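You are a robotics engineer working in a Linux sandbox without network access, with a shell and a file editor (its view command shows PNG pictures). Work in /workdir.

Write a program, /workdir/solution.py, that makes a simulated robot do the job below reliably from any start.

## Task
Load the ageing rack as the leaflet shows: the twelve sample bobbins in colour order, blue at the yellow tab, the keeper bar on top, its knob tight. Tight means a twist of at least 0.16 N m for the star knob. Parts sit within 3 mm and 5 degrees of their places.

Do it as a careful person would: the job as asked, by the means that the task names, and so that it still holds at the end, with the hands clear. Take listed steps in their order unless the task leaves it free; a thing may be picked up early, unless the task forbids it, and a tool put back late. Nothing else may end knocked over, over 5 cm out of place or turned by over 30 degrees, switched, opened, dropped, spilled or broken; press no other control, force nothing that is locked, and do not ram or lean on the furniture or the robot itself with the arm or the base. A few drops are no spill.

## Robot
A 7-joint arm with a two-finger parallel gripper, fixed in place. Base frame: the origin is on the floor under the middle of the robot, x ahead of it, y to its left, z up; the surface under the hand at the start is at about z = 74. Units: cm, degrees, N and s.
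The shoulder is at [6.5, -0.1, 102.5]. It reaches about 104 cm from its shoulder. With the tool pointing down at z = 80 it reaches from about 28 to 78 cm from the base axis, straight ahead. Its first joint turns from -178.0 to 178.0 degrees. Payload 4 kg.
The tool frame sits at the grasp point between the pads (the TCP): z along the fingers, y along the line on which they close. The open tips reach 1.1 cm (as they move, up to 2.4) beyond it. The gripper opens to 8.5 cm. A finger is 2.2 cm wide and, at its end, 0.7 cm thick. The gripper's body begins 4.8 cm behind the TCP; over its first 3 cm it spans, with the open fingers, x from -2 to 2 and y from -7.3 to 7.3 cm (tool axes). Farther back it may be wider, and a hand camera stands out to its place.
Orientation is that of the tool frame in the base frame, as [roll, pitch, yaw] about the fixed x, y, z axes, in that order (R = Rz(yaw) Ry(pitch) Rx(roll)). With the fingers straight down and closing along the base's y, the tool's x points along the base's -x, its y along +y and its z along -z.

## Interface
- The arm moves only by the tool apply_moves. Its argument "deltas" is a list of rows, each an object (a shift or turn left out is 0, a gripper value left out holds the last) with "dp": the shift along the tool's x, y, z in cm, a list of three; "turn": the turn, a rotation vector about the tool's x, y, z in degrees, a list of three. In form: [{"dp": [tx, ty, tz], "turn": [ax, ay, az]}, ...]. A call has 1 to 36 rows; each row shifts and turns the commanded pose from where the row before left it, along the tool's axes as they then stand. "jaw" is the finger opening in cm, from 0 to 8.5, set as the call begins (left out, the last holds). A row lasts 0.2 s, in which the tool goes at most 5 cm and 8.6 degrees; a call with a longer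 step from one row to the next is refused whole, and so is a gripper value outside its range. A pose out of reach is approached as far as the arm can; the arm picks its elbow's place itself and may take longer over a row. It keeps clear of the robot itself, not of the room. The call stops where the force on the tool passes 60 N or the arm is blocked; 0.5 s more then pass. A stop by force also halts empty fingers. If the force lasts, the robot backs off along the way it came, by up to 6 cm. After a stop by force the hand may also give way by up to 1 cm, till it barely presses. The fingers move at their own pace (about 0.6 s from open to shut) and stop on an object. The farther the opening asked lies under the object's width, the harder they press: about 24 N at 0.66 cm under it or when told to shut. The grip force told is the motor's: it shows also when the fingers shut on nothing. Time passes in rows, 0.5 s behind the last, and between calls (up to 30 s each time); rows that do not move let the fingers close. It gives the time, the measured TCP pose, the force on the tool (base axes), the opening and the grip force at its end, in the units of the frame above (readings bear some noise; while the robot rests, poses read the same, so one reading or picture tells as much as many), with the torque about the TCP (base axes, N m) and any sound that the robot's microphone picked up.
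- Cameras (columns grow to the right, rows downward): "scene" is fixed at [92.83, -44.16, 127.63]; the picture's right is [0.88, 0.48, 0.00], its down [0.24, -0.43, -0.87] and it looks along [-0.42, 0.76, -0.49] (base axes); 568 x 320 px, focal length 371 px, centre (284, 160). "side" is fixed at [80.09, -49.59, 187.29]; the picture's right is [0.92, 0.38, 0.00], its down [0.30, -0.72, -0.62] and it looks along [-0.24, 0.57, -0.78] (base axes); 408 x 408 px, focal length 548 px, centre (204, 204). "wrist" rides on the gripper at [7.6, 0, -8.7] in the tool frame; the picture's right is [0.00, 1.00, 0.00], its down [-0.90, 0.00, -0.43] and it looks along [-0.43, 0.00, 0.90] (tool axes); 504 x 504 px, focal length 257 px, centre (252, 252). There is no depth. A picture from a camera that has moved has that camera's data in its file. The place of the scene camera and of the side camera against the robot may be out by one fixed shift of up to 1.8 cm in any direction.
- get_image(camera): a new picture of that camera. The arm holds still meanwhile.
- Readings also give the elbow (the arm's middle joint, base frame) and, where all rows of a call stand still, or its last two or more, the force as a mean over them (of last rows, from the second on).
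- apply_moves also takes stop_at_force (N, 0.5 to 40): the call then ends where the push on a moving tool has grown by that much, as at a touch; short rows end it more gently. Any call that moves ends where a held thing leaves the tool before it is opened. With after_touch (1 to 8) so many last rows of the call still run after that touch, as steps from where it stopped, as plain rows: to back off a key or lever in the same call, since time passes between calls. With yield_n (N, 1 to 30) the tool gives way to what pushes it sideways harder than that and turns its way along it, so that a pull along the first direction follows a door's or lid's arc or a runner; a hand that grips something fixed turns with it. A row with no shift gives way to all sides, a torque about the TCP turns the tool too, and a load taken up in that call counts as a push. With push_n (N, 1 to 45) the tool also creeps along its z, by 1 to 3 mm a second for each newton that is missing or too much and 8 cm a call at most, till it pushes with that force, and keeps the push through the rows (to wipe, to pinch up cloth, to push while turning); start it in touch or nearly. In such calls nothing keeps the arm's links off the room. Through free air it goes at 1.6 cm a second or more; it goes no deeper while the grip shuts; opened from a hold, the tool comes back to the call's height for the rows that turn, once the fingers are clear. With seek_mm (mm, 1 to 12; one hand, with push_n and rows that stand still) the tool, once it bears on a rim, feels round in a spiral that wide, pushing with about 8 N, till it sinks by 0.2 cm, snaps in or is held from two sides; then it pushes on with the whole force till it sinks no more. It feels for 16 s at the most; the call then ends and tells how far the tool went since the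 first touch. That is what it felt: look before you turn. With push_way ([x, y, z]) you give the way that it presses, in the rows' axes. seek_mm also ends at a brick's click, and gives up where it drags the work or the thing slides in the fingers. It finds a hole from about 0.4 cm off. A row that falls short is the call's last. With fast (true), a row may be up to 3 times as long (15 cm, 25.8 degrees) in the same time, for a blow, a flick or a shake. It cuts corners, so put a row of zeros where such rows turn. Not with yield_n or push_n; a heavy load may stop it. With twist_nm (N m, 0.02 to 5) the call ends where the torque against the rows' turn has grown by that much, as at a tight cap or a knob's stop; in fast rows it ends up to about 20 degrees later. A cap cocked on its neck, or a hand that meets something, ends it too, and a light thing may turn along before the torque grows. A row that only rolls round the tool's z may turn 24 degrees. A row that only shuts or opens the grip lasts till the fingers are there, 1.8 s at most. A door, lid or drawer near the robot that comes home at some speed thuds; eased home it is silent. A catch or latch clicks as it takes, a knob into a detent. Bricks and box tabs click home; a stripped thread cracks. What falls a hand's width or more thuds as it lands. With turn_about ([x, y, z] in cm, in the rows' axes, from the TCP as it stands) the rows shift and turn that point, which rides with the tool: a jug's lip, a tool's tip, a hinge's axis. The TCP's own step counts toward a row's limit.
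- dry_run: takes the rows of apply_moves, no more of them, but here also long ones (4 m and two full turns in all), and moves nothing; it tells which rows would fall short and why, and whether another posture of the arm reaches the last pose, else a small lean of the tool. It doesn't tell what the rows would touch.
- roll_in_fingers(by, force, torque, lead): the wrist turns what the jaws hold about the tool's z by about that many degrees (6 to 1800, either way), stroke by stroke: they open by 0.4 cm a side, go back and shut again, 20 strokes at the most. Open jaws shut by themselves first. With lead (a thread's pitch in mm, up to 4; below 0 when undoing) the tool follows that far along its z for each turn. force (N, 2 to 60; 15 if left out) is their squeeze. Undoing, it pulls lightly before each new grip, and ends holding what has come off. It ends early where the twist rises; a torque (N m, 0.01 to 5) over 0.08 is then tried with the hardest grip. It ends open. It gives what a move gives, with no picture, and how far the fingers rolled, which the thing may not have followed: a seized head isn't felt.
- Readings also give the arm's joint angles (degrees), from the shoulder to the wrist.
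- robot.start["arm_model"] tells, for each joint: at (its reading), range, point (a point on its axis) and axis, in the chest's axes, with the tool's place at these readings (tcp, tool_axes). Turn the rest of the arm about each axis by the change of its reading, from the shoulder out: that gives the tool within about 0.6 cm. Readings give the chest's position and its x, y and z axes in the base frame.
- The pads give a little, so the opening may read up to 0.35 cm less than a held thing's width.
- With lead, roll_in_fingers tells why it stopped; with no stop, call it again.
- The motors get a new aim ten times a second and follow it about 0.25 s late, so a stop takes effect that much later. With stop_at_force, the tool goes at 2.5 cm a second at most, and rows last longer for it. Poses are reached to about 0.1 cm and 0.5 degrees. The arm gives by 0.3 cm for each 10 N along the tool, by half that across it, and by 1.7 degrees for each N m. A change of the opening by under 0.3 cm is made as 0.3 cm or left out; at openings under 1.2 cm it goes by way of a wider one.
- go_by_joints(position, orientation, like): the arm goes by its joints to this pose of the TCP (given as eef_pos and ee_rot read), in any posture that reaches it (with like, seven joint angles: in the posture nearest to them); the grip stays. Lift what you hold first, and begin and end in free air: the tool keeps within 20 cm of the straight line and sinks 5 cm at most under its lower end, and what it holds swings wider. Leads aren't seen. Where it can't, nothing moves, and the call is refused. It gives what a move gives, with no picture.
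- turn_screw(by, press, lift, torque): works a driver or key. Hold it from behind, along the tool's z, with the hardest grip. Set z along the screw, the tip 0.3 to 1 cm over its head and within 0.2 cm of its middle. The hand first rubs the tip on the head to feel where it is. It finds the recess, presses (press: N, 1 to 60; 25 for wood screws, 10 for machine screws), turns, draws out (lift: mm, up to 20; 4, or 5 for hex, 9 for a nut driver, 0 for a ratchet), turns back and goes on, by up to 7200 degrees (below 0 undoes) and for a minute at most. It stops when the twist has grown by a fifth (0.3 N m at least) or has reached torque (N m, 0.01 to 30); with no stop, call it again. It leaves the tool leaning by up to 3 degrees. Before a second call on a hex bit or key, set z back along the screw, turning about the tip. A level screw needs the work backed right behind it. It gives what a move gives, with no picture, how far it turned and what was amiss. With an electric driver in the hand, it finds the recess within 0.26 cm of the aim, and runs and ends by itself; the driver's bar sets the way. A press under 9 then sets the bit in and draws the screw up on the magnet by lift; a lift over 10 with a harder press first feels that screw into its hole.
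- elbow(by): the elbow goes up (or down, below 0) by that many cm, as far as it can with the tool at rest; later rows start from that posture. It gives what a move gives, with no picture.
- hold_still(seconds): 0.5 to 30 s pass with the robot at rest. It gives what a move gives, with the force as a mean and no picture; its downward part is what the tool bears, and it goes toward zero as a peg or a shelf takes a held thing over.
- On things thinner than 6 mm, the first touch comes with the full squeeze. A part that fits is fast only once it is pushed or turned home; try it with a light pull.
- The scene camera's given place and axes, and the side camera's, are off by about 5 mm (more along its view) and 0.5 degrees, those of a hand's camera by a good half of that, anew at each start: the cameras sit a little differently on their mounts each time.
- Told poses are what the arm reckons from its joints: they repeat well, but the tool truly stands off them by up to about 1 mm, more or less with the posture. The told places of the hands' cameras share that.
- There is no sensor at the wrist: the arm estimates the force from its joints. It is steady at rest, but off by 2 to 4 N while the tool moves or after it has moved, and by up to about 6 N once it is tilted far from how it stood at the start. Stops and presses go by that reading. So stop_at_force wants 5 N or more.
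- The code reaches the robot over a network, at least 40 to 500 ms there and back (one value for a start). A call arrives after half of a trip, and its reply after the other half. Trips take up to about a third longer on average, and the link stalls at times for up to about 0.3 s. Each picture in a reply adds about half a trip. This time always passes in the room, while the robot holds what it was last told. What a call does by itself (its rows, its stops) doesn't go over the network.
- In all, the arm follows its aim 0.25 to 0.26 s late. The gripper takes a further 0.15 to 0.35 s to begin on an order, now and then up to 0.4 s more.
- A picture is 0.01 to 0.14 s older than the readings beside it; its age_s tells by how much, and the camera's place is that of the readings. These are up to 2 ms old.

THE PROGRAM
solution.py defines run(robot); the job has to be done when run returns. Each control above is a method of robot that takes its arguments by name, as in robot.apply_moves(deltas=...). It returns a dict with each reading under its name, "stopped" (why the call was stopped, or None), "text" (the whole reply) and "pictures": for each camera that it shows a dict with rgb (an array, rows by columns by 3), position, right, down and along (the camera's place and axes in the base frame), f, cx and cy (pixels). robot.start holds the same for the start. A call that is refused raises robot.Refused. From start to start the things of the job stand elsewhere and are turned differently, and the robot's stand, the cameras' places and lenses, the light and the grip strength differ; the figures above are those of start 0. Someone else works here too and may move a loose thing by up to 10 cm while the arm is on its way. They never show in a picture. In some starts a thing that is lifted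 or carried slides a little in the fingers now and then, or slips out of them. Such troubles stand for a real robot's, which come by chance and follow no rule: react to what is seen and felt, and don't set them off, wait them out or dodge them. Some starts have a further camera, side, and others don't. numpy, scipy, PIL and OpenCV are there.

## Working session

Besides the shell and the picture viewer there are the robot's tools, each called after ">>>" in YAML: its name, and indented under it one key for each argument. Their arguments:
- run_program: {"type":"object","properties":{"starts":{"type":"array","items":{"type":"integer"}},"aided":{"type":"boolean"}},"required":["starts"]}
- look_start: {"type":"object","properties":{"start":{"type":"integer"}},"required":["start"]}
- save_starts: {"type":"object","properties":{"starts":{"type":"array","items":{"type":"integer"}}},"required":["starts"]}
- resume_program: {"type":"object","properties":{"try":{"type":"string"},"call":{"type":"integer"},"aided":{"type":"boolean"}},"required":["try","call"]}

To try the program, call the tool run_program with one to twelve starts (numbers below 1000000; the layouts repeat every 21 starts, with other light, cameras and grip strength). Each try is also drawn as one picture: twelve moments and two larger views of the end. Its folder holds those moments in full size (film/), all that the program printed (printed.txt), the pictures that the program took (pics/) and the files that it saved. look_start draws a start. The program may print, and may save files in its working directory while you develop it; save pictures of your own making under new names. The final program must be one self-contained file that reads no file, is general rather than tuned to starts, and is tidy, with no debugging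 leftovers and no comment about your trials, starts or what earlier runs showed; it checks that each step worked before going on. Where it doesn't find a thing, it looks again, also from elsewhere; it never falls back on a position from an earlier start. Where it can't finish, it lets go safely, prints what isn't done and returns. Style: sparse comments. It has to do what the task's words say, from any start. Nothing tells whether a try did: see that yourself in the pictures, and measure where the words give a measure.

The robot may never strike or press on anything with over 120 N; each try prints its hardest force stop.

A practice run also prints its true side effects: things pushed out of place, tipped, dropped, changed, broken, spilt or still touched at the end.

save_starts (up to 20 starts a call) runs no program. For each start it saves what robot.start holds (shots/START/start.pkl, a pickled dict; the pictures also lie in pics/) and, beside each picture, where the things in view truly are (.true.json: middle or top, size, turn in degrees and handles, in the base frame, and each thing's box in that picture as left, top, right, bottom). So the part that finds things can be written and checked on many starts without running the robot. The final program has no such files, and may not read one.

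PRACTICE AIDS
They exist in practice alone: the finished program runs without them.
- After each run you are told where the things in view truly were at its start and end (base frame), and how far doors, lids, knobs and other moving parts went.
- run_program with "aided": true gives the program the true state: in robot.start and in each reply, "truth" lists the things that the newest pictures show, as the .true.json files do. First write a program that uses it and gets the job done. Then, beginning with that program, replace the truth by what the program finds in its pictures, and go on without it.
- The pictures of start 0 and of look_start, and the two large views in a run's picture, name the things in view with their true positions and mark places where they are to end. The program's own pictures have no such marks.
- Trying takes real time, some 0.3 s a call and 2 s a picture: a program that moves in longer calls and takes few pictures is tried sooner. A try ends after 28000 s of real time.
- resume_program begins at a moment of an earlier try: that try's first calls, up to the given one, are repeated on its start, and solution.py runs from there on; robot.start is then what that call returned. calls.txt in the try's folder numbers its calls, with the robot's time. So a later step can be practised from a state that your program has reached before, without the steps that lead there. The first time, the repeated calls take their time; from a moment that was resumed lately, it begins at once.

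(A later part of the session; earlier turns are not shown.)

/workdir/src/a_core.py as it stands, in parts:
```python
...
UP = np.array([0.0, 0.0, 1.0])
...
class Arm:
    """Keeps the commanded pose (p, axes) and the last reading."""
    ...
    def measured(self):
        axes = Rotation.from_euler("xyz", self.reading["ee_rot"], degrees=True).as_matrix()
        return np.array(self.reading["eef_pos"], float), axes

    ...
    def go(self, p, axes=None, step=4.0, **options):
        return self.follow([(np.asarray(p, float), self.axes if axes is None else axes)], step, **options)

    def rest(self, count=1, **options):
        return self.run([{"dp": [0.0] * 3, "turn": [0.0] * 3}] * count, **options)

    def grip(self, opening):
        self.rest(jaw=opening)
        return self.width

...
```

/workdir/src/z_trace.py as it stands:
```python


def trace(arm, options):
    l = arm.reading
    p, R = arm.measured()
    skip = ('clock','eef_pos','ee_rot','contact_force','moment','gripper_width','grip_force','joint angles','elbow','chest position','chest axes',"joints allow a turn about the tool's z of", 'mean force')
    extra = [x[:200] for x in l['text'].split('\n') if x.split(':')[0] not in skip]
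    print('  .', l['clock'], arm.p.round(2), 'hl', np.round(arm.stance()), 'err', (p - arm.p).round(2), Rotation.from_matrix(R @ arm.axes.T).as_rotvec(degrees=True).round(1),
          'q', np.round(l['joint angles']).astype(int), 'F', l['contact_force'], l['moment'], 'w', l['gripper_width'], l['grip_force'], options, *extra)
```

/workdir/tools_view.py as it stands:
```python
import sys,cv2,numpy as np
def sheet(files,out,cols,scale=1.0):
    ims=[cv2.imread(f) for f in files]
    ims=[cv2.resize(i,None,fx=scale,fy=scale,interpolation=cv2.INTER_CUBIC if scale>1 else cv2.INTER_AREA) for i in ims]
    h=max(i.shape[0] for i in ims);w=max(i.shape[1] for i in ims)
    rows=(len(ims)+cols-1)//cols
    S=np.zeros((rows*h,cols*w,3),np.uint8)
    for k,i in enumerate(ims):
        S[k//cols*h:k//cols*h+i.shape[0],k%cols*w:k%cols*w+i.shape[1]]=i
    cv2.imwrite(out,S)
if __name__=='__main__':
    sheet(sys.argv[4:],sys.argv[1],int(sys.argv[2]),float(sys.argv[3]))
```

>>> run_program:
  starts: [1]
  aided: true

```text
start 1: the program ran to its end; ended at 312 s after 203 calls; force stops 0; side effects: ar knob is still touched; picture: runs/005_start1/film.png
truly, at the start (base frame, cm): blue sample bobbin middle [70.7, 11.5, 75.8], turned -144.0 degrees; orange sample bobbin middle [38.8, 53.7, 75.8], turned 125.0 degrees; green sample bobbin middle [90.6, 9.4, 75.8], turned -115.0 degrees; brown sample bobbin middle [27.1, 61.4, 75.8], turned -168.0 degrees; grey sample bobbin middle [60.3, -1.4, 75.8], turned -88.0 degrees; white sample bobbin middle [23.5, 40.4, 75.8], turned -64.0 degrees; red sample bobbin middle [42.4, 70.0, 75.8], turned 124.0 degrees; black sample bobbin middle [74.6, 0.1, 75.8], turned 96.0 degrees; yellow sample bobbin middle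 [76.4, 23.6, 75.8], turned -120.0 degrees; purple sample bobbin middle [50.9, 48.9, 75.8], turned -147.0 degrees; pink sample bobbin middle [65.3, 6.0, 75.8], turned -8.0 degrees; teal sample bobbin middle [17.4, 51.5, 75.8], turned 56.0 degrees; keeper bar middle [38.7, 21.2, 75.6], turned -45.0 degrees; star knob middle [56.1, 7.6, 75.0], turned -151.0 degrees; ageing rack middle [51.6, 30.4, 77.2], turned -45.0 degrees; leaflet middle [66.1, 57.3, 87.3], turned -42.0 degrees
truly, at the end (base frame, cm): blue sample bobbin middle [44.9, 42.1, 77.0], turned 171.0 degrees; orange sample bobbin middle [48.9, 38.1, 77.0], turned 52.0 degrees; green sample bobbin middle [52.9, 34.2, 77.0], turned -147.0 degrees; brown sample bobbin middle [56.8, 30.2, 77.0], turned 105.0 degrees; grey sample bobbin middle [60.8, 26.2, 77.0], turned -101.0 degrees; white sample bobbin middle [64.7, 22.3, 77.0], turned -146.0 degrees; red sample bobbin middle [39.9, 37.0, 77.0], turned 86.0 degrees; black sample bobbin middle [43.9, 33.1, 77.0], turned 91.0 degrees; yellow sample bobbin middle [47.8, 29.1, 77.0], turned -154.0 degrees; purple sample bobbin middle [51.7, 25.1, 77.0], turned 150.0 degrees; pink sample bobbin middle [55.7, 21.2, 77.0], turned -19.0 degrees; teal sample bobbin middle [59.7, 17.2, 77.0], turned -36.0 degrees; keeper bar middle [52.3, 29.6, 79.2], turned -45.0 degrees; star knob middle [52.3, 29.7, 81.4], turned -81.0 degrees; ageing rack middle [51.6, 30.4, 77.2], turned -45.0 degrees; leaflet middle [66.1, 57.3, 87.3], turned -42.0 degrees
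w 4.4 41.9 {'stop_at_force': 7} stopped in row 9: the force on the tool changed by as much as was asked; the commanded pose now lies on the row's line, as far along as the tool got
PIC 67 down bar {'centre': [52.3, 29.7, 79.2], 'yaw': -45.0, 'tilt': 0} in tool [-0.62 -0.    1.56]
  . 294.4 [52.23 29.76 80.88] hl [-45.  25.] err [0.02 0.01 0.02] [ 0.2 -0.1 -0. ] q [ 64  50  30  87   3  46 -90] F [0.7, -1.7, 0.6] [0.28, 0.13, 0.2] w 5.16 0.1 {'jaw': 5.2}
  . 296.3 [52.23 29.76 92.88] hl [-45.  25.] err [-0.04 -0.06 -0.01] [ 0.3 -0.1  0. ] q [ 65  40  32  81   5  61 -87] F [1.6, -0.9, 0.4] [0.22, 0.11, 0.0] w 5.16 0.1 {}
PIC 68 placed bar {'centre': [52.3, 29.7, 79.2], 'yaw': -45.0, 'tilt': 0} in tool [-5.690e+00 -1.000e-02  1.243e+01]
  . 298.8 [56.1  7.6 84. ] hl [-21.  25.] err [ 0.03 -0.05 -0.02] [-0.  -0.1 -0.1] q [ 34  33  22 115  13  15 -50] F [1.4, -0.7, 1.0] [0.07, 0.18, 0.11] w 6.08 0.1 {'jaw': 6.0}
PIC 69 hover knob {'centre': [56.1, 7.6, 75.0], 'yaw': -151.0, 'tilt': 0} in tool [-3.85 -0.04  8.11]
plan [  0.44 -25.     0.     1.32]
  . 301.2 [56.1  7.6 81.7] hl [-25.  -0.] err [ 0.01 -0.01 -0.04] [ 0.2 -0.2  0.1] q [ 10  41   3  92  -3  47 -31] F [0.6, -0.2, 0.3] [0.12, -0.01, 0.0] w 6.08 0.2 {}
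PIC 70 near knob {'centre': [56.1, 7.6, 75.0], 'yaw': -151.0, 'tilt': 0} in tool [-0.02  0.03  6.66]
  . 304.2 [56.1  7.6 76.7] hl [-25.  -0.] err [ 0.01  0.01 -0.05] [ 0.2 -0.2  0.1] q [ 10  46   2  94  -3  40 -31] F [1.4, -1.1, 0.0] [0.18, 0.19, 0.05] w 6.08 0.2 {'stop_at_force': 10}
  . 306.0 [56.1  7.6 76.7] hl [-25.  -0.] err [-0.01  0.01 -0.03] [ 0.2 -0.2  0.1] q [ 10  46   2  94  -3  40 -31] F [1.0, -1.3, 0.2] [0.19, 0.13, 0.03] w 3.84 42.2 {'jaw': 0.0}
PIC 71 grasp knob {'centre': [56.2, 7.6, 75.0], 'yaw': -151.0, 'tilt': 0} in tool [ 0.1  -0.03  1.67]
  . 309.6 [52.27 29.6  83.6 ] hl [45. -0.] err [0.02 0.01 0.  ] [ 0.2 -0.2 -0. ] q [ 24  45 -14  81  12  55   4] F [-0.4, 0.4, 0.2] [-0.13, 0.08, -0.11] w 3.84 42.3 {}
PIC 72 held knob {'centre': [52.3, 29.6, 81.9], 'yaw': -81.0, 'tilt': 0} in tool [-0.01  0.01  1.7 ]
  . 312.0 [52.27 29.6  82.2 ] hl [45. -0.] err [-0.04  0.01  0.84] [ 0.1 -0.1 -0.1] q [ 25  46 -14  81  12  54   3] F [-0.6, -0.5, -1.0] [0.1, -0.08, -0.06] w 3.84 42.2 {'stop_at_force': 6} stopped in row 7: the force on the tool changed by as much as was asked; the commanded pose now lies on the row's line, as far along as the tool got
PIC 73 down knob {'centre': [52.3, 29.7, 81.4], 'yaw': -81.0, 'tilt': 0} in tool [ 0.11 -0.01  1.64]
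```

```bash
cd /workdir; grep -E "PIC|plan|travel|MOVED|LOST" runs/005_start1/printed.txt | sed -n '1,14p;62,84p' | cut -c1-150; grep -B6 "PIC 17" runs/005_start1/printed.txt | cut -c1-220; python3 tools_view.py v/a.png 4 0.9 $(ls runs/005_start1/pics/*wrist.png | sed -n '2,7p;64,68p;70,74p')
```

```text
plan [ 1.16  0.08 25.    1.27]
PIC 14 hover blue {'centre': [70.7, 11.5, 75.8], 'yaw': -144.0, 'tilt': 0} in tool [-3.75  0.08  8.32]
PIC 15 grasp blue {'centre': [70.7, 11.5, 75.8], 'yaw': -144.0, 'tilt': 0} in tool [-0.47 -0.01  1.06]
plan [  0.65 -45.    25.     0.65]
PIC 16 held blue {'centre': [44.9, 42.1, 81.3], 'yaw': 171.0, 'tilt': 0} in tool [-0.45  0.01  1.07]
PIC 17 placed blue {'centre': [44.9, 42.1, 77.0], 'yaw': 171.0, 'tilt': 0} in tool [-3.76  0.04  8.02]
plan [ 1.2  28.58 25.    3.82]
PIC 18 hover orange {'centre': [38.8, 53.7, 75.8], 'yaw': 125.0, 'tilt': 0} in tool [-3.77 -0.09  8.25]
PIC 19 grasp orange {'centre': [38.8, 53.7, 75.8], 'yaw': 125.0, 'tilt': 0} in tool [-0.42 -0.02  1.05]
plan [  0.65 -45.    25.     0.65]
PIC 20 held orange {'centre': [49.0, 38.0, 81.3], 'yaw': 52.0, 'tilt': 0} in tool [-0.38  0.    1.08]
PIC 21 placed orange {'centre': [48.9, 38.2, 77.0], 'yaw': 52.0, 'tilt': 0} in tool [-3.75  0.01  8.35]
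plan [  0.9  -23.66  35.     2.38]
PIC 22 hover green {'centre': [90.6, 9.4, 75.8], 'yaw': -115.0, 'tilt': 0} in tool [-5.13  0.02  7.49]
PIC 53 held purple {'centre': [51.6, 25.2, 81.2], 'yaw': 150.0, 'tilt': 1} in tool [-0.71  0.05  1.03]
PIC 54 placed purple {'centre': [51.7, 25.2, 77.0], 'yaw': 150.0, 'tilt': 0} in tool [-4.15  0.09  8.21]
plan [  1.2  -24.22  25.     4.58]
PIC 55 hover pink {'centre': [65.3, 6.0, 75.8], 'yaw': -8.0, 'tilt': 0} in tool [-4.03 -0.07  8.14]
PIC 56 grasp pink {'centre': [65.3, 5.9, 75.8], 'yaw': -8.0, 'tilt': 0} in tool [-0.56  0.06  0.96]
plan [  0.63 -35.    25.     0.65]
PIC 57 held pink {'centre': [55.6, 21.2, 81.3], 'yaw': -19.0, 'tilt': 0} in tool [-0.61  0.01  0.95]
PIC 58 placed pink {'centre': [55.7, 21.2, 77.0], 'yaw': -19.0, 'tilt': 0} in tool [-4.    0.02  8.18]
plan [ 1.2  47.52 25.   13.94]
PIC 59 hover teal {'centre': [17.4, 51.5, 75.8], 'yaw': 56.0, 'tilt': 0} in tool [-3.85 -0.09  8.23]
PIC 60 grasp teal {'centre': [17.5, 51.5, 75.8], 'yaw': 56.0, 'tilt': 0} in tool [-0.42 -0.01  1.04]
plan [  0.38 -45.    25.     0.38]
PIC 61 held teal {'centre': [59.7, 17.2, 81.3], 'yaw': -36.0, 'tilt': 0} in tool [-0.39  0.05  1.11]
PIC 62 placed teal {'centre': [59.6, 17.3, 77.0], 'yaw': -36.0, 'tilt': 0} in tool [-4.03 -0.04  8.05]
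PIC 63 hover bar {'centre': [38.7, 21.2, 75.6], 'yaw': -45.0, 'tilt': 0} in tool [-7.420e+00  1.000e-02  1.616e+01]
PIC 64 near bar {'centre': [38.7, 21.2, 75.6], 'yaw': -45.0, 'tilt': 0} in tool [-1.9  -0.01  4.26]
PIC 65 grasp bar {'centre': [38.7, 21.2, 75.6], 'yaw': -46.0, 'tilt': 0} in tool [-0.57 -0.02  1.57]
PIC 66 held bar {'centre': [52.3, 29.6, 81.4], 'yaw': -45.0, 'tilt': 0} in tool [-0.61  0.08  1.52]
PIC 67 down bar {'centre': [52.3, 29.7, 79.2], 'yaw': -45.0, 'tilt': 0} in tool [-0.62 -0.    1.56]
PIC 68 placed bar {'centre': [52.3, 29.7, 79.2], 'yaw': -45.0, 'tilt': 0} in tool [-5.690e+00 -1.000e-02  1.243e+01]
PIC 69 hover knob {'centre': [56.1, 7.6, 75.0], 'yaw': -151.0, 'tilt': 0} in tool [-3.85 -0.04  8.11]
plan [  0.44 -25.     0.     1.32]
PIC 70 near knob {'centre': [56.1, 7.6, 75.0], 'yaw': -151.0, 'tilt': 0} in tool [-0.02  0.03  6.66]
plan [  0.65 -45.    25.     0.65]
  . 51.0 [44.95 42.14 82.4 ] hl [-45.  25.] err [-0.08  0.    0.06] [ 0.2 -0.2 -0.1] q [ 78  56  37  73  -6  61 -96] F [-1.3, -0.6, 1.0] [0.18, -0.14, 0.19] w 4.36 40.8 {}
PIC 16 held blue {'centre': [44.9, 42.1, 81.3], 'yaw': 171.0, 'tilt': 0} in tool [-0.45  0.01  1.07]
  . 54.4 [44.95 42.14 77.8 ] hl [-45.  25.] err [-0.04  0.03  0.34] [ 0.1 -0.2  0.1] q [ 78  60  36  74  -7  57 -97] F [-0.2, 1.0, 5.3] [0.14, 0.01, 0.21] w 4.36 40.9 {'stop_at_force': 7}
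  . 56.1 [44.95 42.14 77.8 ] hl [-45.  25.] err [-0.04  0.02  0.33] [ 0.1 -0.2 -0. ] q [ 78  60  36  74  -7  57 -97] F [0.4, 0.2, 0.5] [0.06, 0.08, 0.18] w 5.24 0.1 {'jaw': 5.2}
  . 57.5 [44.95 42.14 85.8 ] hl [-45.  25.] err [-0.05 -0.04  0.06] [ 0.1 -0.3  0.1] q [ 78  53  38  72  -5  65 -95] F [0.8, -1.0, 0.9] [0.2, 0.18, 0.04] w 5.24 0.1 {}
PIC 17 placed blue {'centre': [44.9, 42.1, 77.0], 'yaw': 171.0, 'tilt': 0} in tool [-3.76  0.04  8.02]
```

View /workdir/v/a.png

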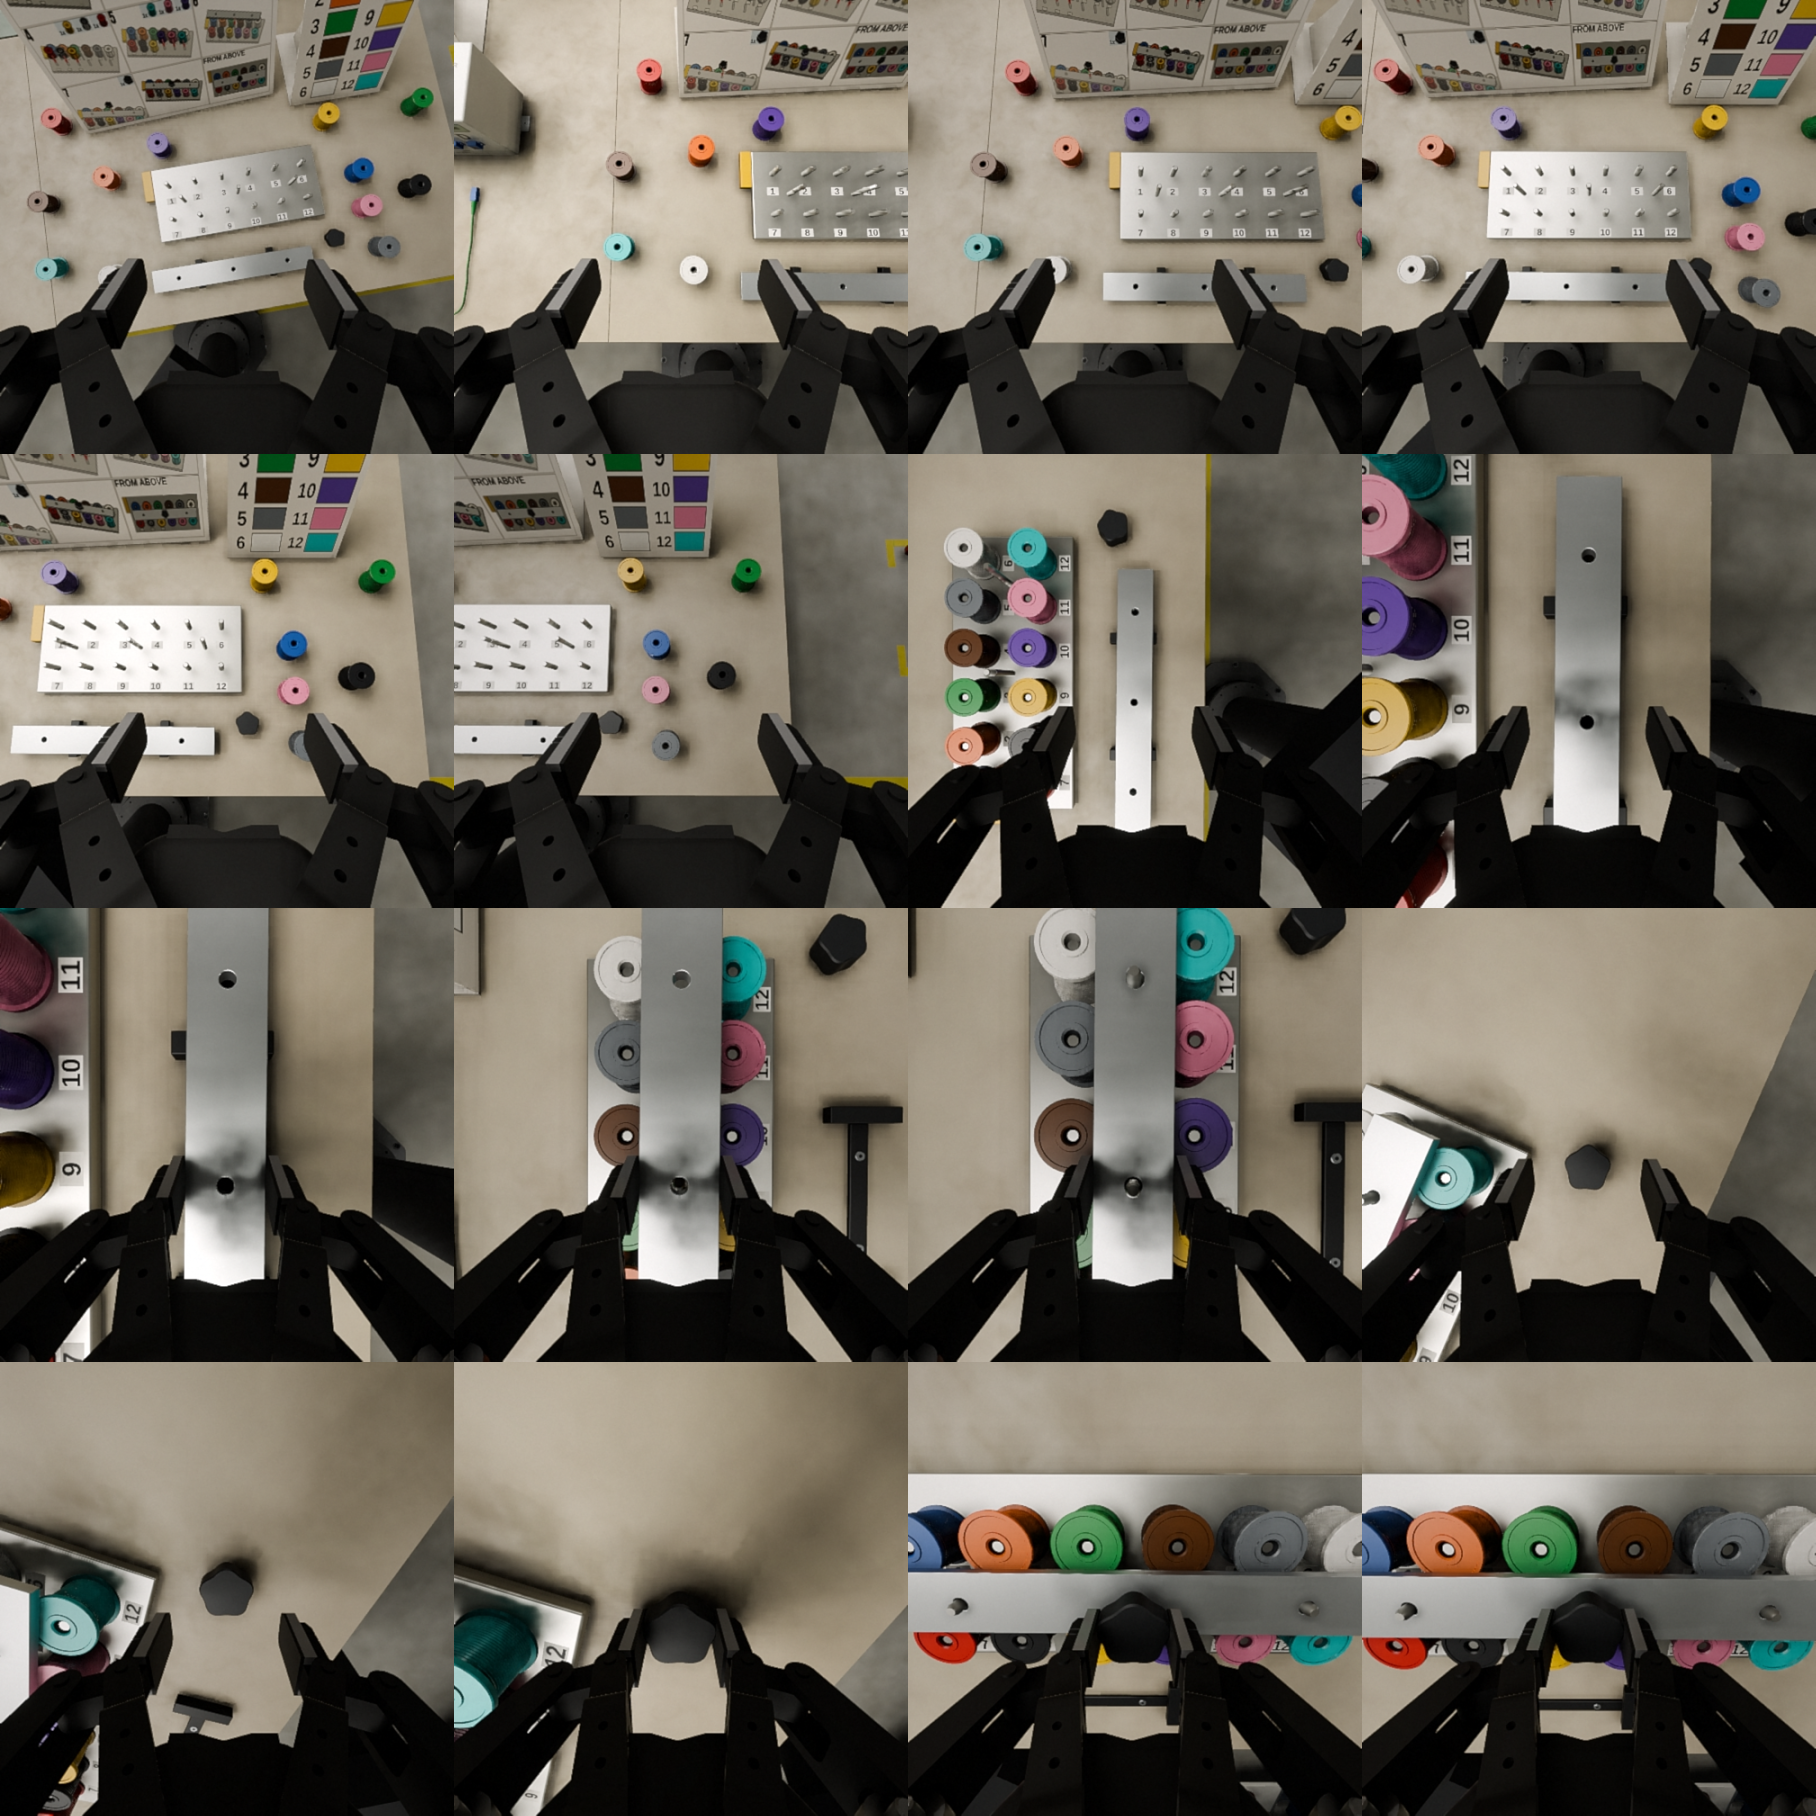

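```bash
cd /workdir/src; cat > x_knob.py <<'E'

def run(robot):
    a = Arm(robot)
    def pic():
        r = robot.get_image(camera='wrist'); print([t for t in r['truth'] if 'knob' in t['name'] or 'bar' in t['name']])
    a.rest(3, push_n=6); pic()
    for i in range(4):
        a.reading = robot.roll_in_fingers(by=1800, lead=1.0, torque=0.25, force=20)
        a.p, a.axes = a.measured(); trace(a, {}); print(a.reading['text'].split('\n')[-3:], {k: v for k, v in a.reading.items() if k not in ('text', 'truth', 'pictures') and 'chest' not in k}); pic()
        if i == 1: break
E
cat a_core.py x_knob.py z_trace.py > ../solution.py; tail -2 ../runs/005_start1/calls.txt
```

```text
202 312.0 s apply_moves
203 312.1 s get_image
```

>>> resume_program:
  try: "runs/005_start1"
  call: 202
  aided: true

```text
start 1: the program ran to its end; ended at 440 s after 6 calls; force stops 0; side effects: none; picture: runs/006_start1/film.png
truly, at the start (base frame, cm): blue sample bobbin middle [70.7, 11.5, 75.8], turned -144.0 degrees; orange sample bobbin middle [38.8, 53.7, 75.8], turned 125.0 degrees; green sample bobbin middle [90.6, 9.4, 75.8], turned -115.0 degrees; brown sample bobbin middle [27.1, 61.4, 75.8], turned -168.0 degrees; grey sample bobbin middle [60.3, -1.4, 75.8], turned -88.0 degrees; white sample bobbin middle [23.5, 40.4, 75.8], turned -64.0 degrees; red sample bobbin middle [42.4, 70.0, 75.8], turned 124.0 degrees; black sample bobbin middle [74.6, 0.1, 75.8], turned 96.0 degrees; yellow sample bobbin middle [76.4, 23.6, 75.8], turned -120.0 degrees; purple sample bobbin middle [50.9, 48.9, 75.8], turned -147.0 degrees; pink sample bobbin middle [65.3, 6.0, 75.8], turned -8.0 degrees; teal sample bobbin middle [17.4, 51.5, 75.8], turned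 56.0 degrees; keeper bar middle [38.7, 21.2, 75.6], turned -45.0 degrees; star knob middle [56.1, 7.6, 75.0], turned -151.0 degrees; ageing rack middle [51.6, 30.4, 77.2], turned -45.0 degrees; leaflet middle [66.1, 57.3, 87.3], turned -42.0 degrees
truly, at the end (base frame, cm): blue sample bobbin middle [44.9, 42.1, 77.0], turned 171.0 degrees; orange sample bobbin middle [48.9, 38.1, 77.0], turned 52.0 degrees; green sample bobbin middle [52.9, 34.2, 77.0], turned -147.0 degrees; brown sample bobbin middle [56.8, 30.2, 77.0], turned 105.0 degrees; grey sample bobbin middle [60.8, 26.2, 77.0], turned -101.0 degrees; white sample bobbin middle [64.7, 22.3, 77.0], turned -146.0 degrees; red sample bobbin middle [39.9, 37.0, 77.0], turned 86.0 degrees; black sample bobbin middle [43.9, 33.1, 77.0], turned 91.0 degrees; yellow sample bobbin middle [47.8, 29.1, 77.0], turned -154.0 degrees; purple sample bobbin middle [51.8, 25.1, 77.0], turned 150.0 degrees; pink sample bobbin middle [55.7, 21.2, 77.0], turned -19.0 degrees; teal sample bobbin middle [59.7, 17.2, 77.0], turned -36.0 degrees; keeper bar middle [52.3, 29.6, 79.2], turned -45.0 degrees; star knob middle [52.3, 29.7, 80.8], turned 68.0 degrees; ageing rack middle [51.6, 30.4, 77.2], turned -45.0 degrees; leaflet middle [66.1, 57.3, 87.3], turned -42.0 degrees
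  . 313.2 [52.24 29.61 83.05] hl [45.  0.] err [0. 0. 0.] [ 0.  -0.   0.1] q [ 25  46 -14  81  12  54   3] F [-2.9, -2.5, 7.1] [0.08, 0.0, -0.07] w 3.84 41.8 {'push_n': 6}
[{'name': 'keeper bar', 'centre': [52.3, 29.6, 79.2], 'size': [33.0, 4.4, 0.8], 'yaw': -45.0, 'tilt': 0, 'foot_top_z': [78.8, 79.6]}, {'name': 'star knob', 'centre': [52.3, 29.7, 81.4], 'size': [3.9, 3.9, 2.0], 'yaw': -81.0, 'tilt': 0, 'foot_top_z': [80.4, 82.4]}]
  . 378.6 [52.41 29.73 82.82] hl [195.  -0.] err [0. 0. 0.] [0. 0. 0.] q [  56   50   42   82  -36   62 -172] F [0.5, 0.6, 1.0] [-0.13, 0.03, 0.0] w 5.72 0.0 {} fingers rolled: 930.0 strokes: 6
['chest axes: [[1.0, 0.0, 0.0], [0.0, 1.0, 0.0], [0.0, 0.0, 1.0]]', 'fingers rolled: 930.0', 'strokes: 6'] {'stopped': None, 'clock': 378.6, 'eef_pos': [52.41, 29.73, 82.82], 'ee_rot': [-179.5, 0.1, -165.2], 'contact_force': [0.5, 0.6, 1.0], 'mean force': [0.62, 0.45, 1.06], 'moment': [-0.13, 0.03, 0.0], 'gripper_width': 5.72, 'grip_force': 0.0, 'joint angles': [55.5, 50.3, 42.3, 82.2, -35.5, 61.5, -171.6], 'elbow': [25.11, 26.49, 129.11], 'fingers rolled': 930.0, 'strokes': 6}
[{'name': 'keeper bar', 'centre': [52.3, 29.6, 79.2], 'size': [33.0, 4.4, 0.8], 'yaw': -45.0, 'tilt': 0, 'foot_top_z': [78.8, 79.6]}, {'name': 'star knob', 'centre': [52.3, 29.7, 81.0], 'size': [3.9, 3.9, 2.0], 'yaw': 69.0, 'tilt': 0, 'foot_top_z': [80.0, 82.0]}]
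  . 440.0 [52.25 29.63 82.64] hl [194.   0.] err [0. 0. 0.] [0. 0. 0.] q [  55   50   42   83  -36   62 -171] F [0.9, 1.4, 0.2] [-0.17, 0.02, -0.06] w 5.72 0.2 {} fingers rolled: 720.0 strokes: 5
['chest axes: [[1.0, 0.0, 0.0], [0.0, 1.0, 0.0], [0.0, 0.0, 1.0]]', 'fingers rolled: 720.0', 'strokes: 5'] {'stopped': None, 'clock': 440.0, 'eef_pos': [52.25, 29.63, 82.64], 'ee_rot': [179.5, -0.3, -165.5], 'contact_force': [0.9, 1.4, 0.2], 'mean force': [0.62, 1.07, 0.34], 'moment': [-0.17, 0.02, -0.06], 'gripper_width': 5.72, 'grip_force': 0.2, 'joint angles': [54.9, 50.2, 42.1, 82.6, -36.4, 61.5, -170.8], 'elbow': [25.31, 26.28, 129.11], 'fingers rolled': 720.0, 'strokes': 5}
[{'name': 'keeper bar', 'centre': [52.3, 29.6, 79.2], 'size': [33.0, 4.4, 0.8], 'yaw': -45.0, 'tilt': 0, 'foot_top_z': [78.8, 79.6]}, {'name': 'star knob', 'centre': [52.3, 29.7, 80.8], 'size': [3.9, 3.9, 2.0], 'yaw': 68.0, 'tilt': 0, 'foot_top_z': [79.8, 81.8]}]
```

```bash
cd /workdir/src; cat > x_knob.py <<'E'

def run(robot):
    a = Arm(robot)
    def pic():
        r = robot.get_image(camera='wrist'); print([(t['centre'], t['yaw'], t['foot_top_z']) for t in r['truth'] if 'knob' in t['name'] or 'bar' in t['name']])
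    for i in range(3):
        a.reading = robot.roll_in_fingers(by=720, lead=1.25, torque=0.25, force=20)
        a.p, a.axes = a.measured(); trace(a, {}); print(list(a.reading)); pic()
    a.go(a.p, a.axes); a.grip(0); a.rest(3)
    for i in range(3):
        a.run([{"dp": [0.0] * 3, "turn": [0, 0, 1.0]}] * 10, twist_nm=0.22); a.rest(3); pic()
    a.grip(6); a.go(a.p + UP * 10)
E
cat a_core.py x_knob.py z_trace.py > ../solution.py; tail -7 ../runs/006_start1/calls.txt
```

```text
202 312.0 s apply_moves
203 313.2 s apply_moves
204 313.4 s get_image
205 378.6 s roll_in_fingers
206 378.7 s get_image
207 440.0 s roll_in_fingers
208 440.2 s get_image
```

>>> resume_program:
  try: "runs/006_start1"
  call: 207
  aided: true

```text
start 1: the program ran to its end; ended at 536 s after 20 calls; force stops 0; side effects: none; picture: runs/007_start1/film.png
truly, at the start (base frame, cm): blue sample bobbin middle [70.7, 11.5, 75.8], turned -144.0 degrees; orange sample bobbin middle [38.8, 53.7, 75.8], turned 125.0 degrees; green sample bobbin middle [90.6, 9.4, 75.8], turned -115.0 degrees; brown sample bobbin middle [27.1, 61.4, 75.8], turned -168.0 degrees; grey sample bobbin middle [60.3, -1.4, 75.8], turned -88.0 degrees; white sample bobbin middle [23.5, 40.4, 75.8], turned -64.0 degrees; red sample bobbin middle [42.4, 70.0, 75.8], turned 124.0 degrees; black sample bobbin middle [74.6, 0.1, 75.8], turned 96.0 degrees; yellow sample bobbin middle [76.4, 23.6, 75.8], turned -120.0 degrees; purple sample bobbin middle [50.9, 48.9, 75.8], turned -147.0 degrees; pink sample bobbin middle [65.3, 6.0, 75.8], turned -8.0 degrees; teal sample bobbin middle [17.4, 51.5, 75.8], turned 56.0 degrees; keeper bar middle [38.7, 21.2, 75.6], turned -45.0 degrees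; star knob middle [56.1, 7.6, 75.0], turned -151.0 degrees; ageing rack middle [51.6, 30.4, 77.2], turned -45.0 degrees; leaflet middle [66.1, 57.3, 87.3], turned -42.0 degrees
truly, at the end (base frame, cm): blue sample bobbin middle [44.9, 42.1, 77.0], turned 171.0 degrees; orange sample bobbin middle [48.9, 38.2, 77.0], turned 52.0 degrees; green sample bobbin middle [52.9, 34.2, 77.0], turned -147.0 degrees; brown sample bobbin middle [56.8, 30.2, 77.0], turned 105.0 degrees; grey sample bobbin middle [60.8, 26.2, 77.0], turned -101.0 degrees; white sample bobbin middle [64.7, 22.3, 77.0], turned -146.0 degrees; red sample bobbin middle [39.9, 37.0, 77.0], turned 86.0 degrees; black sample bobbin middle [43.9, 33.1, 77.0], turned 91.0 degrees; yellow sample bobbin middle [47.8, 29.1, 77.0], turned -154.0 degrees; purple sample bobbin middle [51.8, 25.2, 77.0], turned 150.0 degrees; pink sample bobbin middle [55.7, 21.2, 77.0], turned -19.0 degrees; teal sample bobbin middle [59.7, 17.2, 77.0], turned -36.0 degrees; keeper bar middle [52.3, 29.6, 79.2], turned -45.0 degrees; star knob middle [52.3, 29.7, 80.6], turned -52.0 degrees; ageing rack middle [51.6, 30.4, 77.2], turned -45.0 degrees; leaflet middle [66.1, 57.3, 87.3], turned -42.0 degrees
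([52.3, 29.6, 79.2], -45.0, [78.8, 79.6]), ([52.3, 29.7, 80.6], -50.0, [79.6, 81.6])]
  . 521.6 [52.31 29.66 82.61] hl [-46.  -1.] err [0. 0. 0.] [0. 0. 0.] q [ 39  45  12  82 -12  54 -70] F [0.8, -0.9, 0.5] [0.17, 0.08, -0.08] w 5.72 0.0 {}
  . 523.4 [52.31 29.66 82.61] hl [-46.  -1.] err [0.   0.   0.01] [0. 0. 0.] q [ 39  45  12  82 -12  54 -70] F [0.9, -0.8, 0.8] [0.18, 0.08, -0.07] w 3.84 41.4 {'jaw': 0.0}
  . 524.7 [52.31 29.66 82.61] hl [-46.  -1.] err [0.   0.   0.01] [0. 0. 0.] q [ 39  45  12  82 -12  54 -70] F [0.9, -0.9, 0.8] [0.19, 0.1, -0.08] w 3.84 41.7 {}
  . 525.8 [52.31 29.66 82.61] hl [-56.  -1.] err [0.01 0.   0.01] [ 0.  -0.1  9.3] q [ 39  45  13  82 -12  54 -70] F [1.6, 0.1, 0.1] [0.03, 0.17, -0.3] w 3.84 42.2 {'twist_nm': 0.22} stopped in row 3: the torque grew by the amount asked; the commanded pose is now the measured one
  . 527.0 [52.32 29.66 82.62] hl [-47.  -1.] err [0. 0. 0.] [0. 0. 0.] q [ 39  45  13  82 -12  54 -70] F [1.6, 0.2, -0.1] [0.03, 0.18, -0.34] w 3.84 41.9 {}
[([52.3, 29.6, 79.2], -45.0, [78.8, 79.6]), ([52.3, 29.7, 80.6], -51.0, [79.6, 81.6])]
  . 528.5 [52.32 29.66 82.62] hl [-57.  -1.] err [0. 0. 0.] [ 0.  -0.1  9.6] q [ 39  45  13  82 -12  54 -71] F [1.6, 0.3, 0.1] [-0.06, 0.18, -0.16] w 3.84 41.9 {'twist_nm': 0.22} stopped in row 3: the torque grew by the amount asked; the commanded pose is now the measured one
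  . 529.8 [52.32 29.66 82.62] hl [-48.  -1.] err [0. 0. 0.] [0. 0. 0.] q [ 39  45  13  82 -12  54 -71] F [1.4, 0.3, 0.1] [-0.06, 0.14, -0.17] w 3.84 42.3 {}
[([52.3, 29.6, 79.2], -45.0, [78.8, 79.6]), ([52.3, 29.7, 80.6], -51.0, [79.6, 81.6])]
  . 531.1 [52.32 29.66 82.62] hl [-58.  -1.] err [-0.01  0.    0.  ] [ 0.  -0.1  9.3] q [ 40  45  13  82 -12  54 -71] F [0.5, 0.5, 0.5] [-0.06, 0.07, -0.17] w 3.84 41.8 {'twist_nm': 0.22} stopped in row 3: the torque grew by the amount asked; the commanded pose is now the measured one
  . 532.4 [52.31 29.66 82.62] hl [-48.  -1.] err [0. 0. 0.] [0. 0. 0.] q [ 39  45  13  82 -12  54 -71] F [0.5, 0.5, 0.5] [-0.04, 0.08, -0.19] w 3.84 42.3 {}
[([52.3, 29.6, 79.2], -45.0, [78.8, 79.6]), ([52.3, 29.7, 80.6], -52.0, [79.6, 81.6])]
  . 534.1 [52.31 29.66 82.62] hl [-48.  -1.] err [ 0.    0.01 -0.01] [0.  0.  0.1] q [ 39  45  13  82 -12  54 -71] F [0.6, 0.6, 0.4] [-0.07, 0.1, -0.1] w 6.04 0.0 {'jaw': 6.0}
  . 535.4 [52.31 29.66 92.62] hl [-48.  -1.] err [ 0.03 -0.02  0.02] [-0.  -0.1  0.1] q [ 40  38  14  75 -10  68 -73] F [0.5, 1.0, 0.3] [-0.19, 0.05, -0.13] w 6.04 0.0 {}
```

```bash
cd /workdir; head -8 runs/007_start1/printed.txt | cut -c1-520; cat runs/007_start1/calls.txt | tail -22 | head -8
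```

```text
  . 495.6 [52.31 29.65 82.6 ] hl [-40.  -1.] err [0. 0. 0.] [0. 0. 0.] q [ 38  45  11  82 -10  54 -64] F [-0.2, -0.3, -0.9] [0.06, -0.09, -0.1] w 5.72 0.1 {} fingers rolled: 450.0 strokes: 5 stopped: the twist at the wrist rose to the torque asked for
['stopped', 'text', 'clock', 'eef_pos', 'ee_rot', 'contact_force', 'mean force', 'moment', 'gripper_width', 'grip_force', 'joint angles', 'elbow', 'chest position', 'chest axes', 'fingers rolled', 'strokes', 'truth', 'pictures']
[([52.3, 29.6, 79.2], -45.0, [78.8, 79.6]), ([52.3, 29.7, 80.6], -46.0, [79.6, 81.6])]
  . 508.1 [52.31 29.66 82.61] hl [-43.  -1.] err [0. 0. 0.] [0. 0. 0.] q [ 39  45  12  82 -11  54 -67] F [0.3, -0.6, 0.8] [0.17, 0.07, -0.1] w 5.72 0.0 {} fingers rolled: 2.0 strokes: 2 stopped: the twist at the wrist rose to the torque asked for
['stopped', 'text', 'clock', 'eef_pos', 'ee_rot', 'contact_force', 'mean force', 'moment', 'gripper_width', 'grip_force', 'joint angles', 'elbow', 'chest position', 'chest axes', 'fingers rolled', 'strokes', 'truth', 'pictures']
[([52.3, 29.6, 79.2], -45.0, [78.8, 79.6]), ([52.3, 29.7, 80.6], -50.0, [79.6, 81.6])]
  . 520.5 [52.31 29.66 82.61] hl [-46.  -1.] err [0. 0. 0.] [0. 0. 0.] q [ 39  45  12  82 -12  54 -70] F [1.0, -0.9, 0.6] [0.17, 0.11, -0.09] w 5.72 0.1 {} fingers rolled: 2.0 strokes: 2 stopped: the twist at the wrist rose to the torque asked for
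['stopped', 'text', 'clock', 'eef_pos', 'ee_rot', 'contact_force', 'mean force', 'moment', 'gripper_width', 'grip_force', 'joint angles', 'elbow', 'chest position', 'chest axes', 'fingers rolled', 'strokes', 'truth', 'pictures']
206 378.7 s get_image
207 440.0 s roll_in_fingers
208 495.6 s roll_in_fingers
209 495.8 s get_image
210 508.1 s roll_in_fingers
211 508.2 s get_image
212 520.5 s roll_in_fingers
213 520.7 s get_image
```

```bash
cd /workdir/src; cat a_core.py x_aided.py z_trace.py > ../solution.py
```

```text
(no output)
```

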